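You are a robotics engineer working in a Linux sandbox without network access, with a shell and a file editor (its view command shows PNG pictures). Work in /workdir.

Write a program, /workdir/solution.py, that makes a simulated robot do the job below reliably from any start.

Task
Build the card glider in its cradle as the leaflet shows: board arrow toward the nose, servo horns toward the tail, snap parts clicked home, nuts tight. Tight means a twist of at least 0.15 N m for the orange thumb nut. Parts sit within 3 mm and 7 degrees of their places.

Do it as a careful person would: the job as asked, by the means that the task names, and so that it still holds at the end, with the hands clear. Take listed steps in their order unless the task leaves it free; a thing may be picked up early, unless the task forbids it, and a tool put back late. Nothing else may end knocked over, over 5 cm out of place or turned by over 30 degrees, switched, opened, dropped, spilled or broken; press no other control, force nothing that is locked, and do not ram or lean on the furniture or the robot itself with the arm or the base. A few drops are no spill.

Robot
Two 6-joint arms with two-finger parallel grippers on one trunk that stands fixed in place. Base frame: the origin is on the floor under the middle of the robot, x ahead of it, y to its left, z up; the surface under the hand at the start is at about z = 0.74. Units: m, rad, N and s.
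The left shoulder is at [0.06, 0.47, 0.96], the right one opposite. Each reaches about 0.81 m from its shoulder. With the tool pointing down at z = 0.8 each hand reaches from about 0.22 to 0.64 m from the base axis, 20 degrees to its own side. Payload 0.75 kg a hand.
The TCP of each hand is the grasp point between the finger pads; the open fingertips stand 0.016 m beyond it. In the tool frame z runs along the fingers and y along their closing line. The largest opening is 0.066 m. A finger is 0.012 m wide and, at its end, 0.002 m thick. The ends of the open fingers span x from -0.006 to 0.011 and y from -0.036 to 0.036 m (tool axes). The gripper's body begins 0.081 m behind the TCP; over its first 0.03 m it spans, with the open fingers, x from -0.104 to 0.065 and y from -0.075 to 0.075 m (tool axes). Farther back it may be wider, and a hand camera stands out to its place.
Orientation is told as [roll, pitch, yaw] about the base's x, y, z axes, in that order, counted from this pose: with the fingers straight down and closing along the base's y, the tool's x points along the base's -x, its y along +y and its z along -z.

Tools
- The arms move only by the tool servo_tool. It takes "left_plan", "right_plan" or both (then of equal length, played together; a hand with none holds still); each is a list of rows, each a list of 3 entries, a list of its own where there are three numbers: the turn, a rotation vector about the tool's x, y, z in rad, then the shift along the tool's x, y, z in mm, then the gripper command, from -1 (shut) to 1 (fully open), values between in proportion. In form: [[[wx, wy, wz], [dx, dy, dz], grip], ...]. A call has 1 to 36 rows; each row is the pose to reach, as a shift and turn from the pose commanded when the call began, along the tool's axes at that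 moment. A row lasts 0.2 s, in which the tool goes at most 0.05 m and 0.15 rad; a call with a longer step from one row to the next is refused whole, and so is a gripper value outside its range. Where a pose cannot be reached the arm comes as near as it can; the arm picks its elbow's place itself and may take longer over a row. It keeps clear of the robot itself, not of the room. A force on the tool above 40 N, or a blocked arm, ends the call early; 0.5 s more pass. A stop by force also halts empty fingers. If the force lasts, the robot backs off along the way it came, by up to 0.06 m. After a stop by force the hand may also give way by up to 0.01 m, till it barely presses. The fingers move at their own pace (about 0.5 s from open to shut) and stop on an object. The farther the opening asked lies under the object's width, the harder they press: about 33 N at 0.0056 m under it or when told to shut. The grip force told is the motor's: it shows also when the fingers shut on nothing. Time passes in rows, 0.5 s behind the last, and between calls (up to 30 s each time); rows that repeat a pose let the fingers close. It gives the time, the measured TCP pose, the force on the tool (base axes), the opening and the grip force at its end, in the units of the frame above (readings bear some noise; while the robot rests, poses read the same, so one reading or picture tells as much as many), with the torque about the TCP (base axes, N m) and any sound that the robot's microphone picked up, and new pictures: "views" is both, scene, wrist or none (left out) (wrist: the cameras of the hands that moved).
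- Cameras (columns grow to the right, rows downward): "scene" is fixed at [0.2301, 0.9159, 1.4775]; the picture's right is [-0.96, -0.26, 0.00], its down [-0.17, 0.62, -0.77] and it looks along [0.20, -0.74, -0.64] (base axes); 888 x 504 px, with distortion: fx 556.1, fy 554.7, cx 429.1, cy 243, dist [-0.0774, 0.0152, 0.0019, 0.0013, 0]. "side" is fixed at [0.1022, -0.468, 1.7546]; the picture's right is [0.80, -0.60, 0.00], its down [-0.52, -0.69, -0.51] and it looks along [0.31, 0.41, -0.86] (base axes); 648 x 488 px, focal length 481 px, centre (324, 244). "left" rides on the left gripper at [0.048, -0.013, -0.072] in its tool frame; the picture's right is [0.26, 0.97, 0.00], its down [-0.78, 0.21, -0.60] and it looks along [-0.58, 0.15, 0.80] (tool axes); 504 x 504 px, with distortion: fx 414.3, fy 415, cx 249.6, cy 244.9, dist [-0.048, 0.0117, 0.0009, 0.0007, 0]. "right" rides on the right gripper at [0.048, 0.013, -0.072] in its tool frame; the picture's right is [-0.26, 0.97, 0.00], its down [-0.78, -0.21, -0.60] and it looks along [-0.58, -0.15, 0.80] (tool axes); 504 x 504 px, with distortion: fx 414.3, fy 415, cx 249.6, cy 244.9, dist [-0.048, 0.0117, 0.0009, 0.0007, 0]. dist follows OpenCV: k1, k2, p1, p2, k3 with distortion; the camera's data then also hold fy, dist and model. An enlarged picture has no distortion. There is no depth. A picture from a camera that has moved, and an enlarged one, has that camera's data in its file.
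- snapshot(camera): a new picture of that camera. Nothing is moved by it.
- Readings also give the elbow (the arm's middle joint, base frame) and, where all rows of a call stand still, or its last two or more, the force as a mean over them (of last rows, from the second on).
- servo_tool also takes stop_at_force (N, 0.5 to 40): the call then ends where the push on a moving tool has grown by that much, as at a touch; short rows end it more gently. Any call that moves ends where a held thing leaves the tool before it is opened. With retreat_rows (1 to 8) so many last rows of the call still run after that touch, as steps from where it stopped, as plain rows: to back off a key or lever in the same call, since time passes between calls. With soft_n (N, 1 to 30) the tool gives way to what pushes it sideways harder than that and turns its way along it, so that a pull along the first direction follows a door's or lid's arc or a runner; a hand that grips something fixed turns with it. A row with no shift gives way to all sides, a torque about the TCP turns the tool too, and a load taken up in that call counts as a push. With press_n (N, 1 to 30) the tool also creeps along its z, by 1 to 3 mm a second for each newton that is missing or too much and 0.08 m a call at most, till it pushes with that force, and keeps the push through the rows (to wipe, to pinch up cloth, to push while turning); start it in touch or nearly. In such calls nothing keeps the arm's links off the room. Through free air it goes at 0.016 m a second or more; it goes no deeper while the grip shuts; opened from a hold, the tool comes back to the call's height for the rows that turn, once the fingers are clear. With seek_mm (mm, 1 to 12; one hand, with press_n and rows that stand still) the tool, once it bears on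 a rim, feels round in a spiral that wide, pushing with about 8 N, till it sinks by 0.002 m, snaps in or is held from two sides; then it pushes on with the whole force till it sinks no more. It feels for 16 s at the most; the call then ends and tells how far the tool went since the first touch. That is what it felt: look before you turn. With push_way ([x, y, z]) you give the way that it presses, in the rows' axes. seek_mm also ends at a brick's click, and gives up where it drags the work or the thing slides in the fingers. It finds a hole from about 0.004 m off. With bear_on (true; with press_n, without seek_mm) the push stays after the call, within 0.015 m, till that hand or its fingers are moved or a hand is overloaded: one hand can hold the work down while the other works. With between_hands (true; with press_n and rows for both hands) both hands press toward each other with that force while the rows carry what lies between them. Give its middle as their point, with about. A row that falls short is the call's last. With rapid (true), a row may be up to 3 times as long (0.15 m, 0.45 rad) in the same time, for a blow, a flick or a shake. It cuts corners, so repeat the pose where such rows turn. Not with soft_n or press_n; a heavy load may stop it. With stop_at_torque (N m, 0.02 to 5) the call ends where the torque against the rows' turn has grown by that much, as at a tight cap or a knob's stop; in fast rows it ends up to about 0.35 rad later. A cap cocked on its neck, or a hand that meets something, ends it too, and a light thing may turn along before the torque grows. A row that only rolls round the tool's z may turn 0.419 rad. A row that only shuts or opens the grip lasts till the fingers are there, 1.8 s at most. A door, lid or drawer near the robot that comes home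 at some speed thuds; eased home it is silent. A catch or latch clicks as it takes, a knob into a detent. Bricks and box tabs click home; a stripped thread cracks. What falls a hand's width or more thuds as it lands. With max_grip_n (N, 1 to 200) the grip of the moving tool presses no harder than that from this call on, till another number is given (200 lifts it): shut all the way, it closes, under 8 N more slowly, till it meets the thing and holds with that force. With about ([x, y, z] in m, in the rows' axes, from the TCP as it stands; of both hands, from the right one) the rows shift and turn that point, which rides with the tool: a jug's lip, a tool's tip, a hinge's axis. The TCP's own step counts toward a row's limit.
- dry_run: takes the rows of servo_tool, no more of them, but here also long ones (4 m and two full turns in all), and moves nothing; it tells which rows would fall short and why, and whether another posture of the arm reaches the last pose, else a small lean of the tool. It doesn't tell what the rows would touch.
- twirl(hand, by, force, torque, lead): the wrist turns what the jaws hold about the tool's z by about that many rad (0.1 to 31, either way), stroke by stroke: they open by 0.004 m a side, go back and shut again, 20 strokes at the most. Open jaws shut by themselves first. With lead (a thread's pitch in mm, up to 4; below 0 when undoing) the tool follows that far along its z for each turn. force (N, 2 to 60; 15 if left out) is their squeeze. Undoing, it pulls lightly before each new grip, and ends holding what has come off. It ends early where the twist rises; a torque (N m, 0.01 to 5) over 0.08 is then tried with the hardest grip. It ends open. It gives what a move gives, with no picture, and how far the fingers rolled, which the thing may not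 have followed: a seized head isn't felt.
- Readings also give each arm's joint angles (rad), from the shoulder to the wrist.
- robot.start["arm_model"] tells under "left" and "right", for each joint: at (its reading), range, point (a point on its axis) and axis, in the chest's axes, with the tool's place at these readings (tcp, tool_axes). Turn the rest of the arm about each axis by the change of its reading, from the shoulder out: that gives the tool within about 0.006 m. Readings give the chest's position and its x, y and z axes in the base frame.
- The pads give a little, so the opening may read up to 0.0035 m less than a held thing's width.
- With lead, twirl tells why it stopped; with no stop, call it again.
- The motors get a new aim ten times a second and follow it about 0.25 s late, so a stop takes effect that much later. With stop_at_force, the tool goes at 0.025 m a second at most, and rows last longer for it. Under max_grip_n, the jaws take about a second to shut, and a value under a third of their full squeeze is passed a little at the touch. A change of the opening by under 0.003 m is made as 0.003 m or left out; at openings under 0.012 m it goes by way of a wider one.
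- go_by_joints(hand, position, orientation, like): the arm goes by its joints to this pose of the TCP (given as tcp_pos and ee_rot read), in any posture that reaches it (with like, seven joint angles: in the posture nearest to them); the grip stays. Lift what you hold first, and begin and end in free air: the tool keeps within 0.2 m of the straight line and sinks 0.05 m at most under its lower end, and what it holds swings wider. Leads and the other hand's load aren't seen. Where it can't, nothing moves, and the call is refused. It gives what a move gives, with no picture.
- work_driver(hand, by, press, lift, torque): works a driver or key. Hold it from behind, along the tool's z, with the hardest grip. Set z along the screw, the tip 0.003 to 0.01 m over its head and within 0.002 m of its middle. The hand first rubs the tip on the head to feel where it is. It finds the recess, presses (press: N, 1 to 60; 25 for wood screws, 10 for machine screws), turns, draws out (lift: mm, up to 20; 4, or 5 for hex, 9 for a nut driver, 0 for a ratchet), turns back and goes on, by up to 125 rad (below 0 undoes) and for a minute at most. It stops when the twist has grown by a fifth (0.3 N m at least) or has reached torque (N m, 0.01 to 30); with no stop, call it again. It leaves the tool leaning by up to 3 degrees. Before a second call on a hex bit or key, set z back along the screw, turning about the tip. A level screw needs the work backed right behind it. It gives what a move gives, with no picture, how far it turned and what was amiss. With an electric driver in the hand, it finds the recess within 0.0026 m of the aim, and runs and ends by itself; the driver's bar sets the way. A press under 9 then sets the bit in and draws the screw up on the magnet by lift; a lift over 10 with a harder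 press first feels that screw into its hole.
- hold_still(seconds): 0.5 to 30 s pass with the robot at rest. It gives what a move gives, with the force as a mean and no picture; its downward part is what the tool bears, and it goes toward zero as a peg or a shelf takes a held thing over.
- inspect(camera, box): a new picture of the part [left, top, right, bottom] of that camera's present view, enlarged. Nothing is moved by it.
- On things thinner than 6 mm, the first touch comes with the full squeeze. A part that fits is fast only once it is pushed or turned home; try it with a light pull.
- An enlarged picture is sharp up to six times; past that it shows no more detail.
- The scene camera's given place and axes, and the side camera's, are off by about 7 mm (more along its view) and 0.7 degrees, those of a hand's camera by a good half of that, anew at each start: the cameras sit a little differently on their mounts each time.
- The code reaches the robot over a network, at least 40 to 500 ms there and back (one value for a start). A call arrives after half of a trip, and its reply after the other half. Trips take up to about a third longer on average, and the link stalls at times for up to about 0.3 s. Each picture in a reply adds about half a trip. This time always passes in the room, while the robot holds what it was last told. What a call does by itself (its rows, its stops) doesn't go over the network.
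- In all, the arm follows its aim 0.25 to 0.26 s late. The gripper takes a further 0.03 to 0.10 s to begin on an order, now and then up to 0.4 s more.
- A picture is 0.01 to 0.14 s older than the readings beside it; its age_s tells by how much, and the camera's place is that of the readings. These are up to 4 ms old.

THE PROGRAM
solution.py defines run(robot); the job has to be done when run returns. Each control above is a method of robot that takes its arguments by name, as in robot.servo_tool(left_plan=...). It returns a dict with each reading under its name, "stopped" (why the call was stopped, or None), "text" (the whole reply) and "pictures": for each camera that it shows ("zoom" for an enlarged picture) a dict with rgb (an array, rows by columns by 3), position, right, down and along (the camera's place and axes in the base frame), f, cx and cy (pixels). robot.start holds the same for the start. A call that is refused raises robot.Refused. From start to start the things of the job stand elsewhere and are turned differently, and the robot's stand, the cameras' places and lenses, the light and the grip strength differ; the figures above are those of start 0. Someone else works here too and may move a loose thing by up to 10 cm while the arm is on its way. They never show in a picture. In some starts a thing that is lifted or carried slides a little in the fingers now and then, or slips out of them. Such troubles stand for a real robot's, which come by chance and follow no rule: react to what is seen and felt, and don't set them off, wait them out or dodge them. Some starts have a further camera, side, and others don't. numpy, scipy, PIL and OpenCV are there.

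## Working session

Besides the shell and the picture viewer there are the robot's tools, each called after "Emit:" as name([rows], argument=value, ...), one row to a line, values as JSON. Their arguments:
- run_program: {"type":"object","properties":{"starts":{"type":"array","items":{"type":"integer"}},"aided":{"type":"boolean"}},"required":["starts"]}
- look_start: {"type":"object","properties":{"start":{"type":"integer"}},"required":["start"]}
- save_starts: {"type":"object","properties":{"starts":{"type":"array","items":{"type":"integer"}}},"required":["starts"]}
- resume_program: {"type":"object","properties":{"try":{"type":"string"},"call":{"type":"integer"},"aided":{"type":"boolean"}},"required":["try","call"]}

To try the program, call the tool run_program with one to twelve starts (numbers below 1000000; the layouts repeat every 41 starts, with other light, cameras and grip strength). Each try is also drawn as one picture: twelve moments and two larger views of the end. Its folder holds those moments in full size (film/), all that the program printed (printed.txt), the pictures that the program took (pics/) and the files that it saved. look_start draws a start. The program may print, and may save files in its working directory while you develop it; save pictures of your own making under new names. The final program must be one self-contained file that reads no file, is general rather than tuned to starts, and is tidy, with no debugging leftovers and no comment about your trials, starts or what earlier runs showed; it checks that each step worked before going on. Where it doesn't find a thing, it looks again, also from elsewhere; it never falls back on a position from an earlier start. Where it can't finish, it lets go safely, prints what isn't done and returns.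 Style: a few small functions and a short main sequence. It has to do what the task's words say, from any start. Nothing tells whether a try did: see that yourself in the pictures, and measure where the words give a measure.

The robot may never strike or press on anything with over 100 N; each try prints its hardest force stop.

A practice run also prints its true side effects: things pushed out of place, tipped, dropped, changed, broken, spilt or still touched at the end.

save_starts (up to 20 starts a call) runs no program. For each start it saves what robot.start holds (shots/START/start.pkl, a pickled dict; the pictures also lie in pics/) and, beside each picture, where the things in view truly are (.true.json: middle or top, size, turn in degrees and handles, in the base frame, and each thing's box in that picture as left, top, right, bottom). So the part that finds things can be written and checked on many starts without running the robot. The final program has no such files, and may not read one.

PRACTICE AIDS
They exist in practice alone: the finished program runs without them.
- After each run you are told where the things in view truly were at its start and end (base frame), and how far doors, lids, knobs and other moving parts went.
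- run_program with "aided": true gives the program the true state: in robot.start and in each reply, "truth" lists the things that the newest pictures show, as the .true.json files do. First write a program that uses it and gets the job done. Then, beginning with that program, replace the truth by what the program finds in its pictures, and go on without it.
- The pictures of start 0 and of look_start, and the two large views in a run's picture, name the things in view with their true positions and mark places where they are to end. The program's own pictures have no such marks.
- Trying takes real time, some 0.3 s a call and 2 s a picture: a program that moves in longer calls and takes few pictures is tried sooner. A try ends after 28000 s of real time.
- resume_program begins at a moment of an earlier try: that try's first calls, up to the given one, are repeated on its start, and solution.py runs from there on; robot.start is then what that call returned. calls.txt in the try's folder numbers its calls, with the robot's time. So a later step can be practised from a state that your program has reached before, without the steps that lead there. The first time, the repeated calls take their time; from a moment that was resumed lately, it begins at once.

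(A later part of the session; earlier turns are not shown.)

View /workdir/tmp/a.png

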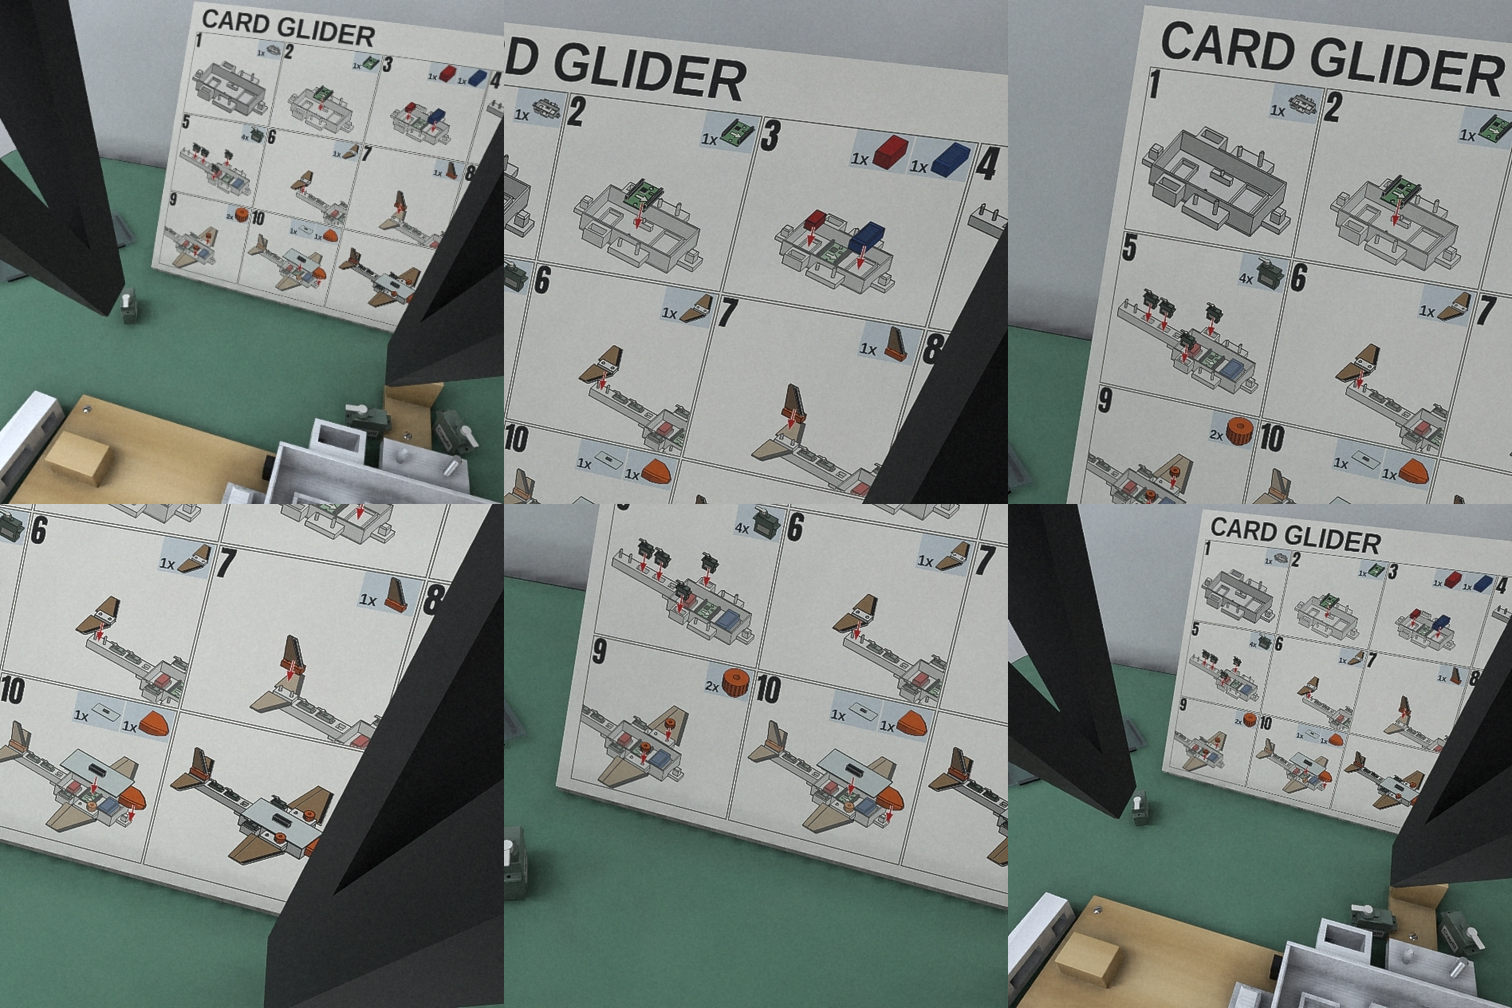

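```bash
mkdir -p /workdir/dev; cd /workdir; cat > dev/base.py <<'E'
import numpy as np, pickle, time
from scipy.spatial.transform import Rotation as Rot
R0=np.diag([-1.,1,-1])
def rpy2R(a): return Rot.from_euler('xyz',a).as_matrix()@R0
def R2rpy(R): return Rot.from_matrix(R@R0).as_euler('xyz')
def T(R=np.eye(3),p=(0,0,0)):
    M=np.eye(4); M[:3,:3]=R; M[:3,3]=p; return M
def rv(v): return Rot.from_rotvec(v).as_matrix()
def log(R): return Rot.from_matrix(R).as_rotvec()
inv=np.linalg.inv
CAM={'left':T(np.array([[0.26,0.97,0],[-0.78,0.21,-0.60],[-0.58,0.15,0.80]]).T,[0.048,-0.013,-0.072]),
     'right':T(np.array([[-0.26,0.97,0],[-0.78,-0.21,-0.60],[-0.58,-0.15,0.80]]).T,[0.048,0.013,-0.072])}
for k in CAM: CAM[k][:3,:3]=Rot.from_matrix(CAM[k][:3,:3]).as_matrix()
class Dev:
    def __init__(s,robot):
        s.r=robot; s.last=robot.start; s.cmd={h:s.pose(h) for h in ('left','right')}; s.grip={'left':1,'right':1}; s.n=0; s.rec=[]
    def pose(s,h): return T(rpy2R(s.last[h+'_ee_rot']),s.last[h+'_tcp_pos'])
    def rows(s,h,goal,step=0.03,ang=0.12,hold=2,grip=None):
        D=inv(s.cmd[h])@goal; w=log(D[:3,:3]); d=D[:3,3]
        n=int(max(1,np.ceil(np.linalg.norm(d)/step),np.ceil(np.linalg.norm(w)/ang)))
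        g=s.grip[h] if grip is None else grip
        return [[list(map(float,w*min(1,(i+1)/n))),list(map(float,1000*d*min(1,(i+1)/n))),float(g)] for i in range(n+hold)]
    def move(s,h,goal,step=0.03,ang=0.12,hold=2,grip=None,views='none',**kw):
        while True:
            rows=s.rows(h,goal,step,ang,hold,grip)
            part=rows[:36]
            s.last=s.r.servo_tool(**{h+'_plan':part},views=views,**kw)
            s.grip[h]=part[-1][2]
            s.cmd[h]=s.cmd[h]@T(rv(part[-1][0]),np.array(part[-1][1])/1000)
            if s.last['stopped']: print('STOP',s.last['stopped']); s.cmd[h]=s.pose(h); break
            if len(rows)<=36: break
        return s.last
    def joints(s,h,goal,**kw):
        s.last=s.r.go_by_joints(hand=h,position=list(map(float,goal[:3,3])),orientation=list(map(float,R2rpy(goal[:3,:3]))),**kw)
        s.cmd[h]=goal.copy(); return s.last
    def save(s,tag,r,cam):
        p=r['pictures'][cam]
        d={'tag':tag,'pic':p,'read':{k:v for k,v in s.last.items() if k not in('pictures','text','arm_model')},'truth':r.get('truth'),'cmd':{k:v.copy() for k,v in s.cmd.items()}}
        pickle.dump(d,open(f'rec{s.n:03d}_{tag}.pkl','wb')); s.n+=1
        return p
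    def snap(s,cam,tag=''): return s.save(cam+'_'+tag,s.r.snapshot(camera=cam),cam)
    def zoom(s,cam,box,tag=''): return s.save(cam+'Z_'+tag,s.r.inspect(camera=cam,box=[int(b) for b in box]),'zoom')
    def lookpose(s,h,target,dist,az,el,roll=0):
        "camera at dist from target; az = heading of view, el = down angle"
        a=np.array([np.cos(el)*np.cos(az),np.cos(el)*np.sin(az),-np.sin(el)])
        r=np.array([-np.sin(az),np.cos(az),0]); d=np.cross(a,r)
        C=T(np.array([r,d,a]).T@rv([0,0,roll]),np.array(target)-dist*a)
        return C@inv(CAM[h])
E
cat > solution.py <<'E'
import sys; sys.path.insert(0,'/workdir/dev')
from base import *
def run(robot):
    d=Dev(robot)
    t0=time.time()
    d.move('right',T(rpy2R([0,0,0]),[0.3,-0.3,1.05]))
    for y in (0.2,0.1,0.02):
        P=d.lookpose('left',[0.72,y,0.87],0.22,0,0.6)
        print(P[:3,3],R2rpy(P[:3,:3]))
        r=d.move('left',P)
        print(time.time()-t0,r['text'])
        d.snap('left','leaf')
        for b in ([126,0,378,252],[126,126,378,378],[126,252,378,504]):
            d.zoom('left',b,'leaf')
        print(time.time()-t0)
E
```

```text
(no output)
```

Emit:
run_program(starts=[0], aided=true)

```text
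start 0: the program ran to its end; ended at 10 s after 16 calls; force stops 0; side effects: none; picture: runs/004_start0/film.png
truly, at the start (base frame, m): glider battery middle [0.661, -0.182, 0.751], turned -75.0 degrees; glider receiver middle [0.31, 0.012, 0.75], turned -78.0 degrees; card tailplane middle [0.339, 0.427, 0.745], turned 78.0 degrees; glider servo middle [0.617, 0.332, 0.757], turned 27.0 degrees; glider servo middle [0.568, 0.009, 0.757], turned 29.0 degrees; glider servo middle [0.558, 0.081, 0.757], turned -82.0 degrees; glider servo middle [0.309, 0.245, 0.757], turned -95.0 degrees; left card wing middle [0.601, -0.358, 0.745], turned 123.0 degrees; right card wing middle [0.405, -0.202, 0.745], turned -172.0 degrees; glider control board middle [0.326, 0.106, 0.745], turned 105.0 degrees; glider tail boom middle [0.41, 0.332, 0.754], turned -2.0 degrees; card tail fin middle [0.489, 0.471, 0.746], turned 136.0 degrees; glider nose middle [0.567, -0.117, 0.752], turned -180.0 degrees; clear glider hatch middle [0.694, 0.473, 0.751], turned -42.0 degrees; orange thumb nut middle [0.305, -0.414, 0.749], turned 128.0 degrees; orange thumb nut middle [0.334, -0.345, 0.749], turned 118.0 degrees
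truly, at the end (base frame, m): glider battery middle [0.661, -0.182, 0.751], turned -75.0 degrees; glider receiver middle [0.31, 0.012, 0.75], turned -78.0 degrees; card tailplane middle [0.339, 0.427, 0.745], turned 78.0 degrees; glider servo middle [0.617, 0.332, 0.757], turned 27.0 degrees; glider servo middle [0.568, 0.009, 0.757], turned 29.0 degrees; glider servo middle [0.558, 0.081, 0.757], turned -82.0 degrees; glider servo middle [0.309, 0.245, 0.757], turned -95.0 degrees; left card wing middle [0.601, -0.358, 0.745], turned 123.0 degrees; right card wing middle [0.405, -0.202, 0.745], turned -172.0 degrees; glider control board middle [0.326, 0.106, 0.745], turned 105.0 degrees; glider tail boom middle [0.41, 0.332, 0.754], turned -2.0 degrees; card tail fin middle [0.489, 0.471, 0.746], turned 136.0 degrees; glider nose middle [0.567, -0.117, 0.752], turned -180.0 degrees; clear glider hatch middle [0.694, 0.473, 0.751], turned -42.0 degrees; orange thumb nut middle [0.305, -0.414, 0.749], turned 128.0 degrees; orange thumb nut middle [0.334, -0.345, 0.749], turned 118.0 degrees
ee_rot: [0.002, 0.003, -0.002]
right_force: [6.5, 4.9, 2.6]
right_mean force: [6.62, 5.48, 1.6]
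right_ft_torque: [0.05, -0.13, -0.02]
right_gripper_width: 0.066
right_gripper_force: 0.0
right_joint angles: [0.614, -0.208, 0.0, 1.831, 0.003, 1.52, 0.614]
right_elbow: [0.057, -0.472, 1.2658]
left joints allow a turn about the tool's z of: [3.316, -2.793]
chest position: [-0.0001, 0.0001, 0.96]
chest axes: [[1.0, 0.0, 0.0], [0.0, 1.0, 0.0], [0.0, 0.0, 1.0]]
14.88500165939331
[0.60880242 0.10036124 0.94222084] [ 0.09032977 -0.31783521 -0.2747601 ]
16.861332416534424 clock: 7.8
left_tcp_pos: [0.6066, 0.1463, 0.9406]
left_ee_rot: [0.084, -0.311, -0.279]
left_force: [-3.0, 2.8, 1.4]
left_ft_torque: [-0.28, -0.2, -0.06]
left_gripper_width: 0.066
left_gripper_force: 0.2
left_joint angles: [0.588, 1.073, 0.0, 0.23, -0.173, 1.566, 0.298]
left_elbow: [0.3031, 0.3081, 1.051]
left hand out of reach, approached as far as the arm can: row 3 (row 3: the arm is stretched; short by 0.024 m and 0.0 rad)
right_tcp_pos: [0.3011, -0.2995, 1.0502]
right_ee_rot: [0.002, 0.003, -0.002]
right_force: [6.9, 4.8, 0.8]
right_ft_torque: [0.0, -0.12, -0.01]
right_gripper_width: 0.066
right_gripper_force: 0.0
right_joint angles: [0.613, -0.208, 0.0, 1.833, 0.003, 1.522, 0.614]
right_elbow: [0.057, -0.472, 1.2658]
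left joints allow a turn about the tool's z of: [3.316, -2.618]
chest position: [-0.0001, 0.0001, 0.96]
chest axes: [[1.0, 0.0, 0.0], [0.0, 1.0, 0.0], [0.0, 0.0, 1.0]]
22.910813331604004
[0.60880242 0.02036124 0.94222084] [ 0.09032977 -0.31783521 -0.2747601 ]
24.438796520233154 clock: 9.4
left_tcp_pos: [0.6068, 0.1464, 0.9405]
left_ee_rot: [0.082, -0.311, -0.274]
left_force: [-1.4, 1.1, 1.7]
left_ft_torque: [-0.15, -0.02, -0.07]
left_gripper_width: 0.066
left_gripper_force: 0.1
left_joint angles: [0.588, 1.079, 0.0, 0.22, -0.173, 1.571, 0.302]
left_elbow: [0.303, 0.3079, 1.0489]
left hand out of reach, approached as far as the arm can: row 1 (row 1: the arm is stretched; short by 0.025 m and 0.0 rad)
right_tcp_pos: [0.3011, -0.2998, 1.0505]
right_ee_rot: [0.002, 0.003, -0.002]
right_force: [5.4, 4.3, 1.8]
right_ft_torque: [0.03, -0.13, 0.02]
right_gripper_width: 0.066
right_gripper_force: 0.1
right_joint angles: [0.613, -0.209, 0.0, 1.833, 0.003, 1.522, 0.614]
right_elbow: [0.057, -0.472, 1.2658]
left joints allow a turn about the tool's z of: [3.316, -2.618]
chest position: [-0.0001, 0.0001, 0.96]
chest axes: [[1.0, 0.0, 0.0], [0.0, 1.0, 0.0], [0.0, 0.0, 1.0]]
30.700397968292236
```

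```bash
cd /workdir; cat > dev/mont.py <<'E'
import sys,pickle,glob
from PIL import Image, ImageDraw
def load(f):
    if f.endswith('.pkl'): return Image.fromarray(pickle.load(open(f,'rb'))['pic']['rgb'])
    return Image.open(f).convert('RGB')
def mont(fs,out,cols=3,rot=0,scale=1):
    ims=[load(f).rotate(rot) if isinstance(f,str) else f for f in fs]
    if scale!=1: ims=[i.resize((int(i.width*scale),int(i.height*scale)),Image.LANCZOS) for i in ims]
    W=max(i.width for i in ims);H=max(i.height for i in ims)
    o=Image.new('RGB',(cols*W,((len(ims)+cols-1)//cols)*H))
    for i,im in enumerate(ims):
        if isinstance(fs[i],str): ImageDraw.Draw(im).text((3,3),fs[i].split('/')[-1][:40],fill=(255,255,0))
        o.paste(im,((i%cols)*W,(i//cols)*H))
    o.save(out)
if __name__=='__main__':
    mont(sys.argv[4:],sys.argv[1],int(sys.argv[2]),int(sys.argv[3]))
E
python3 dev/mont.py tmp/a.png 4 180 runs/004_start0/rec00[0-7]*.pkl
```

```text
(no output)
```

View /workdir/tmp/a.png

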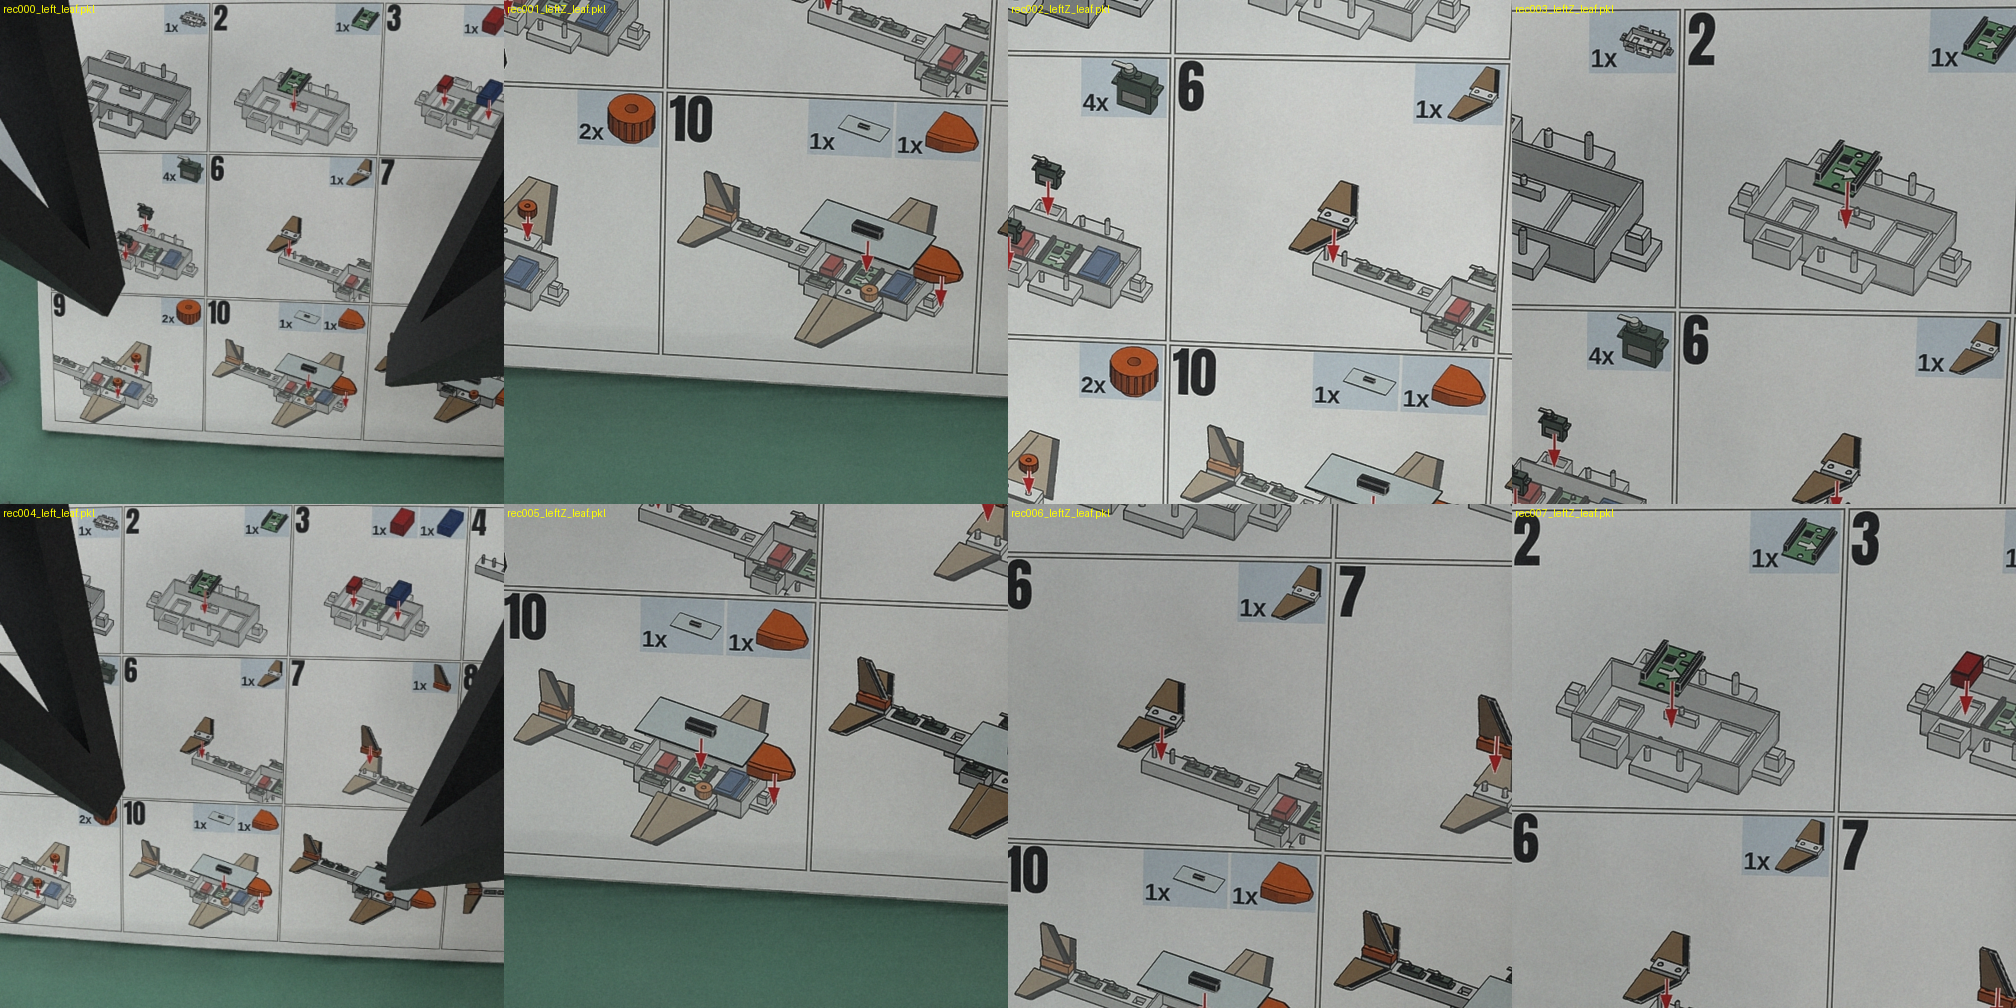

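```bash
cd /workdir; python3 -c "
import pickle,numpy as np
for s in range(0,40):
    d=pickle.load(open(f'shots/{s}/start.pkl','rb'))
    m=d['arm_model']
    p=d['pictures']
    print(s,d['chest position'],m['left']['point'][1],m['right']['point'][1],list(p),p['left']['f'],p['right']['f'],p['left']['rgb'].shape,np.round(p['scene']['position'],2),p['scene']['f'],np.round(p['side']['position'],2) if 'side' in p else None)
"
```

```text
0 [-0.0001, 0.0001, 0.96] [0.06, 0.47, 0.0] [0.06, -0.47, 0.0] ['scene', 'right', 'left', 'side'] 414.3 414.3 (504, 504, 3) [0.23 0.92 1.48] 556.1 [ 0.1  -0.47  1.75]
1 [0.0, 0.0001, 0.9598] [0.06, 0.47, 0.0] [0.06, -0.47, 0.0] ['scene', 'right', 'left', 'side'] 414.3 414.3 (504, 504, 3) [0.35 1.12 1.86] 570.7 [-0.38  0.83  1.86]
2 [0.0, 0.0, 0.96] [0.06, 0.47, 0.0] [0.06, -0.47, 0.0] ['scene', 'right', 'left', 'side'] 414.3 414.3 (504, 504, 3) [-0.51 -0.79  2.17] 648.2 [0.05 0.79 1.99]
3 [-0.0, -0.0001, 0.96] [0.06, 0.47, 0.0] [0.06, -0.47, 0.0] ['scene', 'right', 'left', 'side'] 414.3 414.3 (504, 504, 3) [ 0.63 -0.69  1.58] 547.8 [-0.43  1.18  2.04]
4 [0.0002, -0.0002, 0.96] [0.06, 0.47, 0.0] [0.06, -0.47, 0.0] ['scene', 'right', 'left', 'side'] 414.3 414.3 (504, 504, 3) [ 0.83 -0.67  1.54] 578.6 [-0.43 -1.14  1.99]
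5 [-0.0003, -0.0001, 0.96] [0.06, 0.47, 0.0] [0.06, -0.47, 0.0] ['scene', 'right', 'left', 'side'] 414.3 414.3 (504, 504, 3) [-0.41 -1.03  2.05] 648.2 [0.09 0.59 1.7 ]
6 [-0.0001, 0.0, 0.9599] [0.06, 0.47, 0.0] [0.06, -0.47, 0.0] ['scene', 'right', 'left', 'side'] 414.3 414.3 (504, 504, 3) [0.79 0.49 1.69] 475.3 [-0.26 -0.82  1.74]
7 [0.0001, 0.0001, 0.96] [0.06, 0.47, 0.0] [0.06, -0.47, 0.0] ['scene', 'right', 'left', 'side'] 414.3 414.3 (504, 504, 3) [0.23 0.91 1.57] 487.8 [ 0.06 -0.44  1.71]
8 [-0.0, -0.0001, 0.9599] [0.06, 0.47, 0.0] [0.06, -0.47, 0.0] ['scene', 'right', 'left', 'side'] 414.3 414.3 (504, 504, 3) [ 0.08 -0.92  2.27] 648.2 [0.81 0.58 1.69]
9 [-0.0001, 0.0002, 0.96] [0.06, 0.47, 0.0] [0.06, -0.47, 0.0] ['scene', 'right', 'left', 'side'] 414.3 414.3 (504, 504, 3) [0.05 0.89 1.52] 573.4 [ 0.58 -0.56  1.62]
10 [0.0, 0.0001, 0.9601] [0.06, 0.47, 0.0] [0.06, -0.47, 0.0] ['scene', 'right', 'left', 'side'] 414.3 414.3 (504, 504, 3) [0.69 0.65 1.42] 543.1 [-0.29  0.66  1.8 ]
11 [0.0001, 0.0001, 0.9599] [0.06, 0.47, 0.0] [0.06, -0.47, 0.0] ['scene', 'right', 'left', 'side'] 414.3 414.3 (504, 504, 3) [0.   1.21 1.67] 648.2 [ 0.7  -0.94  1.67]
12 [0.0, 0.0, 0.96] [0.06, 0.47, 0.0] [0.06, -0.47, 0.0] ['scene', 'right', 'left', 'side'] 414.3 414.3 (504, 504, 3) [ 0.53 -0.73  1.61] 457.6 [-0.07  0.81  1.89]
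13 [0.0, -0.0001, 0.96] [0.06, 0.47, 0.0] [0.06, -0.47, 0.0] ['scene', 'right', 'left', 'side'] 414.3 414.3 (504, 504, 3) [0.26 0.81 1.5 ] 478.5 [0.11 1.44 1.89]
14 [-0.0, -0.0, 0.9599] [0.06, 0.47, 0.0] [0.06, -0.47, 0.0] ['scene', 'right', 'left', 'side'] 414.3 414.3 (504, 504, 3) [0.05 1.28 1.61] 643.7 [-0.34 -1.25  1.8 ]
15 [0.0, 0.0, 0.96] [0.06, 0.47, 0.0] [0.06, -0.47, 0.0] ['scene', 'right', 'left', 'side'] 414.3 414.3 (504, 504, 3) [0.14 0.95 1.43] 576.5 [ 0.12 -0.56  1.68]
16 [0.0, -0.0002, 0.9598] [0.06, 0.47, 0.0] [0.06, -0.47, 0.0] ['scene', 'right', 'left', 'side'] 414.3 414.3 (504, 504, 3) [-0.2  -0.57  1.44] 637.6 [0.68 0.79 1.51]
17 [0.0001, 0.0001, 0.96] [0.06, 0.47, 0.0] [0.06, -0.47, 0.0] ['scene', 'right', 'left', 'side'] 414.3 414.3 (504, 504, 3) [ 0.31 -0.81  1.48] 520.9 [ 0.23 -1.44  1.88]
18 [0.0, -0.0003, 0.96] [0.06, 0.47, 0.0] [0.06, -0.47, 0.0] ['scene', 'right', 'left', 'side'] 414.3 414.3 (504, 504, 3) [ 0.11 -0.85  1.45] 648.2 [0.17 1.25 1.63]
19 [-0.0, 0.0001, 0.9602] [0.06, 0.47, 0.0] [0.06, -0.47, 0.0] ['scene', 'right', 'left', 'side'] 414.3 414.3 (504, 504, 3) [0.24 1.02 1.48] 490.1 [ 0.77 -0.57  1.55]
20 [-0.0, -0.0, 0.96] [0.06, 0.47, 0.0] [0.06, -0.47, 0.0] ['scene', 'right', 'left', 'side'] 414.3 414.3 (504, 504, 3) [ 0.08 -0.93  1.87] 643.7 [-0.48 -1.01  2.08]
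21 [0.0001, 0.0001, 0.9599] [0.06, 0.47, 0.0] [0.06, -0.47, 0.0] ['scene', 'right', 'left', 'side'] 414.3 414.3 (504, 504, 3) [-0.21 -1.02  2.09] 648.2 [0.11 0.88 1.54]
22 [0.0, 0.0002, 0.96] [0.06, 0.47, 0.0] [0.06, -0.47, 0.0] ['scene', 'right', 'left', 'side'] 414.3 414.3 (504, 504, 3) [ 0.24 -0.38  1.71] 540.4 [-0.03  0.96  1.4 ]
23 [0.0001, -0.0, 0.9599] [0.06, 0.47, 0.0] [0.06, -0.47, 0.0] ['scene', 'right', 'left', 'side'] 414.3 414.3 (504, 504, 3) [-0.06  0.94  1.44] 504.2 [ 0.74 -0.53  1.44]
24 [0.0, 0.0, 0.9601] [0.06, 0.47, 0.0] [0.06, -0.47, 0.0] ['scene', 'right', 'left', 'side'] 414.3 414.3 (504, 504, 3) [ 0.13 -0.42  1.73] 522.7 [-0.1  -0.81  2.33]
25 [-0.0001, 0.0, 0.96] [0.06, 0.47, 0.0] [0.06, -0.47, 0.0] ['scene', 'right', 'left', 'side'] 414.3 414.3 (504, 504, 3) [0.16 0.88 1.48] 486.2 [ 0.71 -0.91  1.68]
26 [0.0001, -0.0002, 0.9601] [0.06, 0.47, 0.0] [0.06, -0.47, 0.0] ['scene', 'right', 'left', 'side'] 414.3 414.3 (504, 504, 3) [0.05 1.3  1.57] 643.5 [-0.08 -0.68  1.9 ]
27 [0.0001, -0.0001, 0.9601] [0.06, 0.47, 0.0] [0.06, -0.47, 0.0] ['scene', 'right', 'left', 'side'] 414.3 414.3 (504, 504, 3) [ 0.17 -0.76  1.48] 577.4 [ 0.83 -0.68  1.48]
28 [0.0, 0.0001, 0.96] [0.06, 0.47, 0.0] [0.06, -0.47, 0.0] ['scene', 'right', 'left', 'side'] 414.3 414.3 (504, 504, 3) [ 0.78 -0.4   1.63] 458.3 [-0.22  0.94  1.91]
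29 [0.0001, -0.0, 0.96] [0.06, 0.47, 0.0] [0.06, -0.47, 0.0] ['scene', 'right', 'left', 'side'] 414.3 414.3 (504, 504, 3) [ 0.32 -0.68  1.43] 507.8 [0.62 0.95 1.46]
30 [0.0001, -0.0001, 0.96] [0.06, 0.47, 0.0] [0.06, -0.47, 0.0] ['scene', 'right', 'left', 'side'] 414.3 414.3 (504, 504, 3) [ 0.77 -0.3   1.72] 498.2 [-0.29 -0.51  1.94]
31 [0.0002, 0.0001, 0.9599] [0.06, 0.47, 0.0] [0.06, -0.47, 0.0] ['scene', 'right', 'left', 'side'] 414.3 414.3 (504, 504, 3) [ 0.57 -0.87  1.51] 490.7 [0.01 0.75 1.51]
32 [-0.0, 0.0, 0.96] [0.06, 0.47, 0.0] [0.06, -0.47, 0.0] ['scene', 'right', 'left', 'side'] 414.3 414.3 (504, 504, 3) [ 0.06 -0.72  2.  ] 648.2 [ 0.69 -0.6   1.63]
33 [-0.0002, 0.0001, 0.9601] [0.06, 0.47, 0.0] [0.06, -0.47, 0.0] ['scene', 'right', 'left', 'side'] 414.3 414.3 (504, 504, 3) [-0.04 -0.29  1.67] 648.2 [0.56 0.89 1.59]
34 [-0.0, 0.0, 0.9601] [0.06, 0.47, 0.0] [0.06, -0.47, 0.0] ['scene', 'right', 'left', 'side'] 414.3 414.3 (504, 504, 3) [ 0.21 -0.42  1.75] 518.3 [0.69 0.69 1.75]
35 [0.0001, 0.0, 0.9601] [0.06, 0.47, 0.0] [0.06, -0.47, 0.0] ['scene', 'right', 'left', 'side'] 414.3 414.3 (504, 504, 3) [0.1  0.74 1.74] 454.2 [0.82 0.6  1.74]
36 [-0.0002, -0.0001, 0.9602] [0.06, 0.47, 0.0] [0.06, -0.47, 0.0] ['scene', 'right', 'left', 'side'] 414.3 414.3 (504, 504, 3) [0.1  1.18 1.71] 633.7 [0.57 1.55 1.94]
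37 [-0.0001, 0.0, 0.9598] [0.06, 0.47, 0.0] [0.06, -0.47, 0.0] ['scene', 'right', 'left', 'side'] 414.3 414.3 (504, 504, 3) [0.2  0.95 1.51] 478.6 [ 0.75 -0.59  1.47]
38 [-0.0, -0.0, 0.96] [0.06, 0.47, 0.0] [0.06, -0.47, 0.0] ['scene', 'right', 'left', 'side'] 414.3 414.3 (504, 504, 3) [0.13 0.91 1.99] 580.3 [0.66 0.66 1.73]
39 [-0.0001, 0.0001, 0.9599] [0.06, 0.47, 0.0] [0.06, -0.47, 0.0] ['scene', 'right', 'left', 'side'] 414.3 414.3 (504, 504, 3) [ 0.14 -0.56  1.73] 531.8 [-0.14  0.99  1.83]
```

```bash
cd /workdir; cat > dev/cam.py <<'E'
import numpy as np, cv2
def K(p): return np.array([[p['f'],0,p['cx']],[0,p.get('fy',p['f']),p['cy']],[0,0,1.]])
def dist(p): return np.array(p.get('dist',np.zeros(5)),float)
def campose(p):
    from scipy.spatial.transform import Rotation as Rot
    M=np.eye(4); M[:3,:3]=Rot.from_matrix(np.array([p['right'],p['down'],p['along']]).T).as_matrix(); M[:3,3]=p['position']; return M
def proj(p,X,C=None):
    C=campose(p) if C is None else C
    x=(np.asarray(X,float)-C[:3,3])@C[:3,:3]
    u=x[...,:2]/np.maximum(x[...,2:],1e-3); k1,k2,p1,p2,k3=dist(p)
    r2=np.minimum((u**2).sum(-1),2.5); a,b=u[...,0],u[...,1]; g=1+k1*r2+k2*r2**2
    return np.stack([p['f']*(a*g+2*p1*a*b+p2*(r2+2*a*a))+p['cx'],p.get('fy',p['f'])*(b*g+p1*(r2+2*b*b)+2*p2*a*b)+p['cy']],-1)
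def ortho(p,z,x0,x1,y0,y1,res,C=None):
    xs=np.arange(x1,x0,-res); ys=np.arange(y1,y0,-res)
    X=np.stack(list(np.meshgrid(xs,ys,indexing='ij'))+[np.full((len(xs),len(ys)),z)],-1)
    uv=proj(p,X,C).astype(np.float32)
    return cv2.remap(p['rgb'],uv[...,0],uv[...,1],cv2.INTER_LINEAR)
E
python3 -c "
import sys; sys.path.insert(0,'dev')
from cam import *; import pickle
from PIL import Image
from mont import mont
ims=[]
for s in range(12):
    d=pickle.load(open(f'shots/{s}/start.pkl','rb'))
    o=ortho(d['pictures']['scene'],0.75,0.1,0.95,-0.65,0.8,0.0022).copy()
    for sy in (0.47,-0.47): cv2.circle(o,(int((0.8-sy)/0.0022),int((0.95-0.06)/0.0022)),int(0.605/0.0022),(255,0,0),1)
    ims.append(Image.fromarray(o))
mont(ims,'tmp/a.png',3)
"
```

```text
(no output)
```

View /workdir/tmp/a.png

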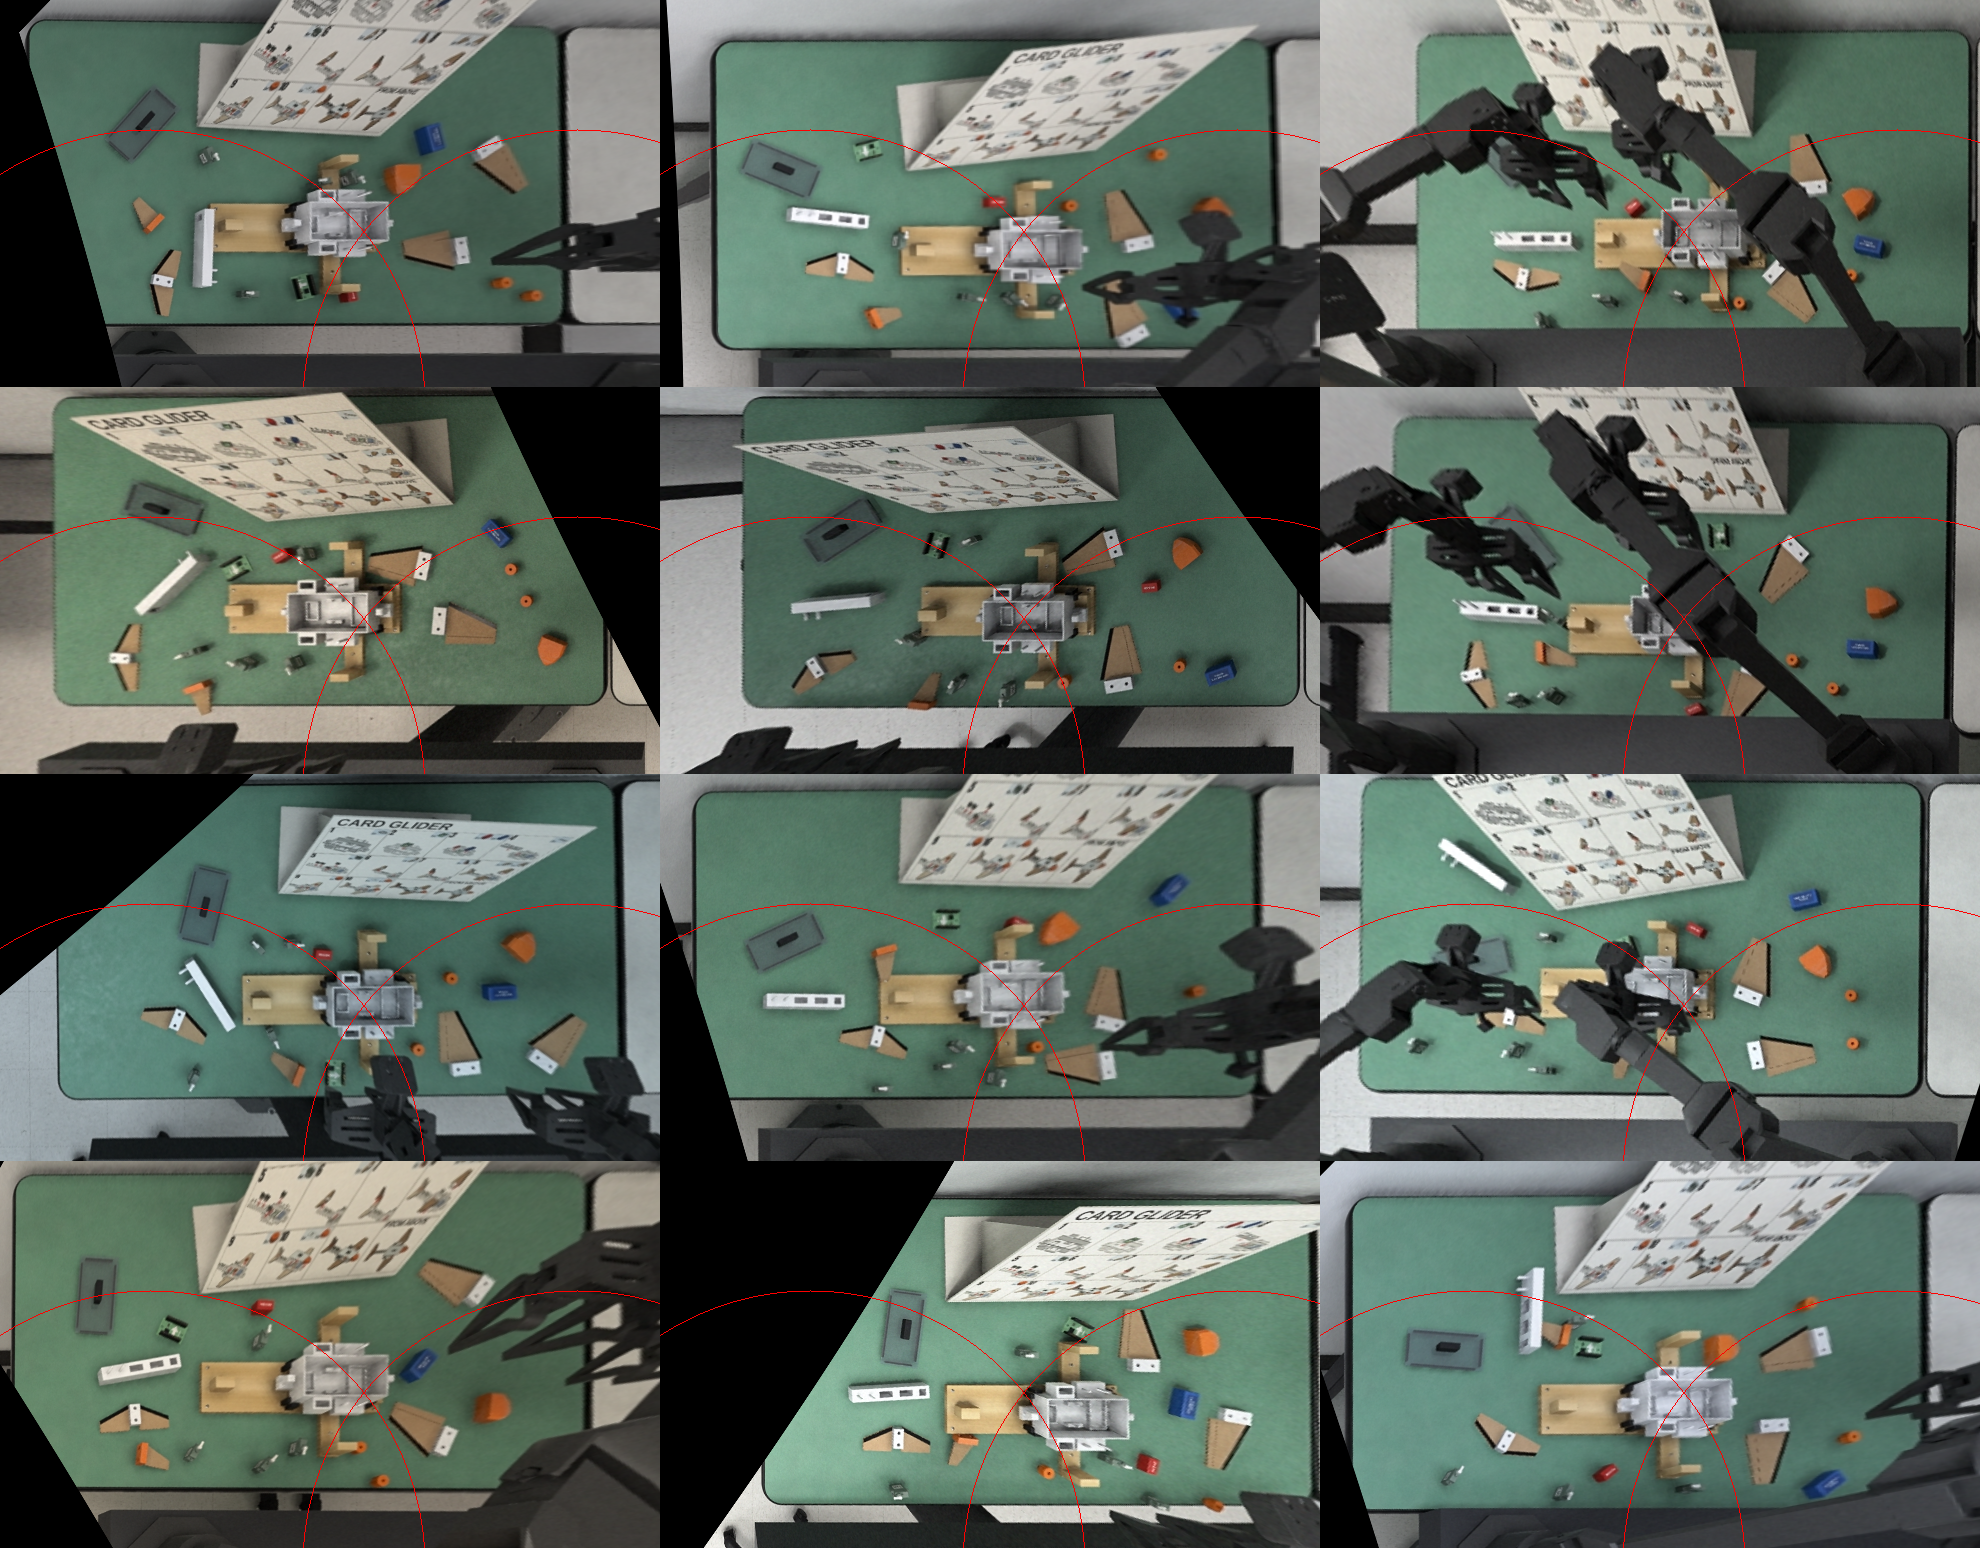

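```bash
cd /workdir; cat >> dev/base.py <<'E'
SH={'left':np.array([0.06,0.47,0.96]),'right':np.array([0.06,-0.47,0.96])}
def reach(h,P): return np.linalg.norm(P[:3,3]-0.2*P[:3,2]-SH[h])
E
cat > solution.py <<'E'
import sys; sys.path.insert(0,'/workdir/dev')
from base import *
def run(robot):
    d=Dev(robot)
    t0=time.time()
    d.move('right',T(rpy2R([0,0,0]),[0.3,-0.35,1.05]))
    c=[0.455,0.045,0.785]
    for az,el,dist in ((0,90,0.24),(0,55,0.24),(-45,55,0.24),(-90,50,0.24),(-135,55,0.24),(-180,70,0.22),(-45,30,0.24),(0,25,0.24),(-90,25,0.26)):
        P=d.lookpose('left',c,dist,np.radians(az),np.radians(el))
        print(az,el,P[:3,3],R2rpy(P[:3,:3]),reach('left',P))
        if reach('left',P)>0.6: continue
        r=d.move('left',P)
        print(r['stopped'],r['left_tcp_pos'],r['left_joint angles'])
        d.snap('left',f'fus{az}_{el}')
        for b in ([126,42,378,294],[126,210,378,462]):
            d.zoom('left',b,'fus')
E
```

```text
(no output)
```

Emit:
run_program(starts=[0], aided=true)

```text
start 0: the program ran to its end; ended at 29 s after 29 calls; force stops 0; side effects: none; picture: runs/005_start0/film.png
truly, at the start (base frame, m): glider battery middle [0.661, -0.182, 0.751], turned -75.0 degrees; glider receiver middle [0.31, 0.012, 0.75], turned -78.0 degrees; card tailplane middle [0.339, 0.427, 0.745], turned 78.0 degrees; glider servo middle [0.617, 0.332, 0.757], turned 27.0 degrees; glider servo middle [0.568, 0.009, 0.757], turned 29.0 degrees; glider servo middle [0.558, 0.081, 0.757], turned -82.0 degrees; glider servo middle [0.309, 0.245, 0.757], turned -95.0 degrees; left card wing middle [0.601, -0.358, 0.745], turned 123.0 degrees; right card wing middle [0.405, -0.202, 0.745], turned -172.0 degrees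; glider control board middle [0.326, 0.106, 0.745], turned 105.0 degrees; glider tail boom middle [0.41, 0.332, 0.754], turned -2.0 degrees; card tail fin middle [0.489, 0.471, 0.746], turned 136.0 degrees; glider nose middle [0.567, -0.117, 0.752], turned -180.0 degrees; clear glider hatch middle [0.694, 0.473, 0.751], turned -42.0 degrees; orange thumb nut middle [0.305, -0.414, 0.749], turned 128.0 degrees; orange thumb nut middle [0.334, -0.345, 0.749], turned 118.0 degrees
truly, at the end (base frame, m): glider battery middle [0.661, -0.182, 0.751], turned -75.0 degrees; glider receiver middle [0.31, 0.012, 0.75], turned -78.0 degrees; card tailplane middle [0.339, 0.427, 0.745], turned 78.0 degrees; glider servo middle [0.617, 0.332, 0.757], turned 27.0 degrees; glider servo middle [0.568, 0.009, 0.757], turned 29.0 degrees; glider servo middle [0.558, 0.081, 0.757], turned -82.0 degrees; glider servo middle [0.309, 0.245, 0.757], turned -95.0 degrees; left card wing middle [0.601, -0.358, 0.745], turned 123.0 degrees; right card wing middle [0.405, -0.202, 0.745], turned -172.0 degrees; glider control board middle [0.326, 0.106, 0.745], turned 105.0 degrees; glider tail boom middle [0.41, 0.332, 0.754], turned -2.0 degrees; card tail fin middle [0.489, 0.471, 0.746], turned 136.0 degrees; glider nose middle [0.567, -0.117, 0.752], turned -180.0 degrees; clear glider hatch middle [0.694, 0.473, 0.751], turned -42.0 degrees; orange thumb nut middle [0.305, -0.414, 0.749], turned 128.0 degrees; orange thumb nut middle [0.334, -0.345, 0.749], turned 118.0 degrees
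0 90 [0.45181956 0.04536124 0.93755428] [-0.18767705  0.61643932 -0.32136739] 0.6791532751526547
0 55 [0.3648932  0.04536124 0.90814092] [-0.00541832  0.02953816 -0.26078535] 0.5470718898436968
None [0.3657, 0.0472, 0.9091] [0.937, 0.66, 0.0, 1.086, 0.021, 1.419, 0.682]
-45 55 [0.39154031 0.10897057 0.90814092] [-0.00541832  0.02953816 -1.04618352] 0.5177832226279445
None [0.3903, 0.1076, 0.9002] [0.829, 0.571, 0.0, 1.274, 0.005, 1.351, -0.216]
-90 50 [0.45536124 0.14549636 0.89981901] [ 0.01708953 -0.05477799 -1.83186598] 0.5228654931746106
None [0.4527, 0.1464, 0.9015] [0.672, 0.574, 0.0, 1.262, 0.044, 1.274, -1.171]
-135 55 [0.51897057 0.10845969 0.90814092] [-0.00541832  0.02953816 -2.61697984] 0.6016172579778918
-180 70 [0.50332487 0.04463876 0.9084725 ] [-0.07495681  0.28221764  2.86992061] 0.5907424321644069
None [0.5039, 0.0455, 0.9102] [0.831, 0.922, 0.0, 0.625, -0.215, 1.403, -2.55]
-45 30 [0.36071095 0.13979993 0.8585228 ] [ 0.11273357 -0.39129268 -1.06794199] 0.3767640669815854
None [0.3614, 0.14, 0.8536] [0.841, 0.283, 0.0, 1.988, -0.054, 0.478, -0.155]
0 25 [0.31539476 0.04536124 0.84658976] [ 0.1400604  -0.4749636  -0.29402386] 0.4587539549170371
None [0.3162, 0.0468, 0.8476] [1.208, 0.529, 0.0, 1.628, -0.609, 0.892, 1.318]
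-90 25 [0.45536124 0.2027314  0.85504213] [ 0.1400604  -0.4749636  -1.86482018] 0.43675397853232645
None [0.4538, 0.2023, 0.8582] [0.412, 0.449, 0.0, 1.73, 0.621, 0.853, -1.808]
```

```bash
cd /workdir; python3 dev/mont.py tmp/a.png 3 180 runs/005_start0/rec00[0-8]*.pkl;  python3 dev/mont.py tmp/b.png 3 180 runs/005_start0/rec009*.pkl runs/005_start0/rec01*.pkl runs/005_start0/rec02*.pkl
```

```text
(no output)
```

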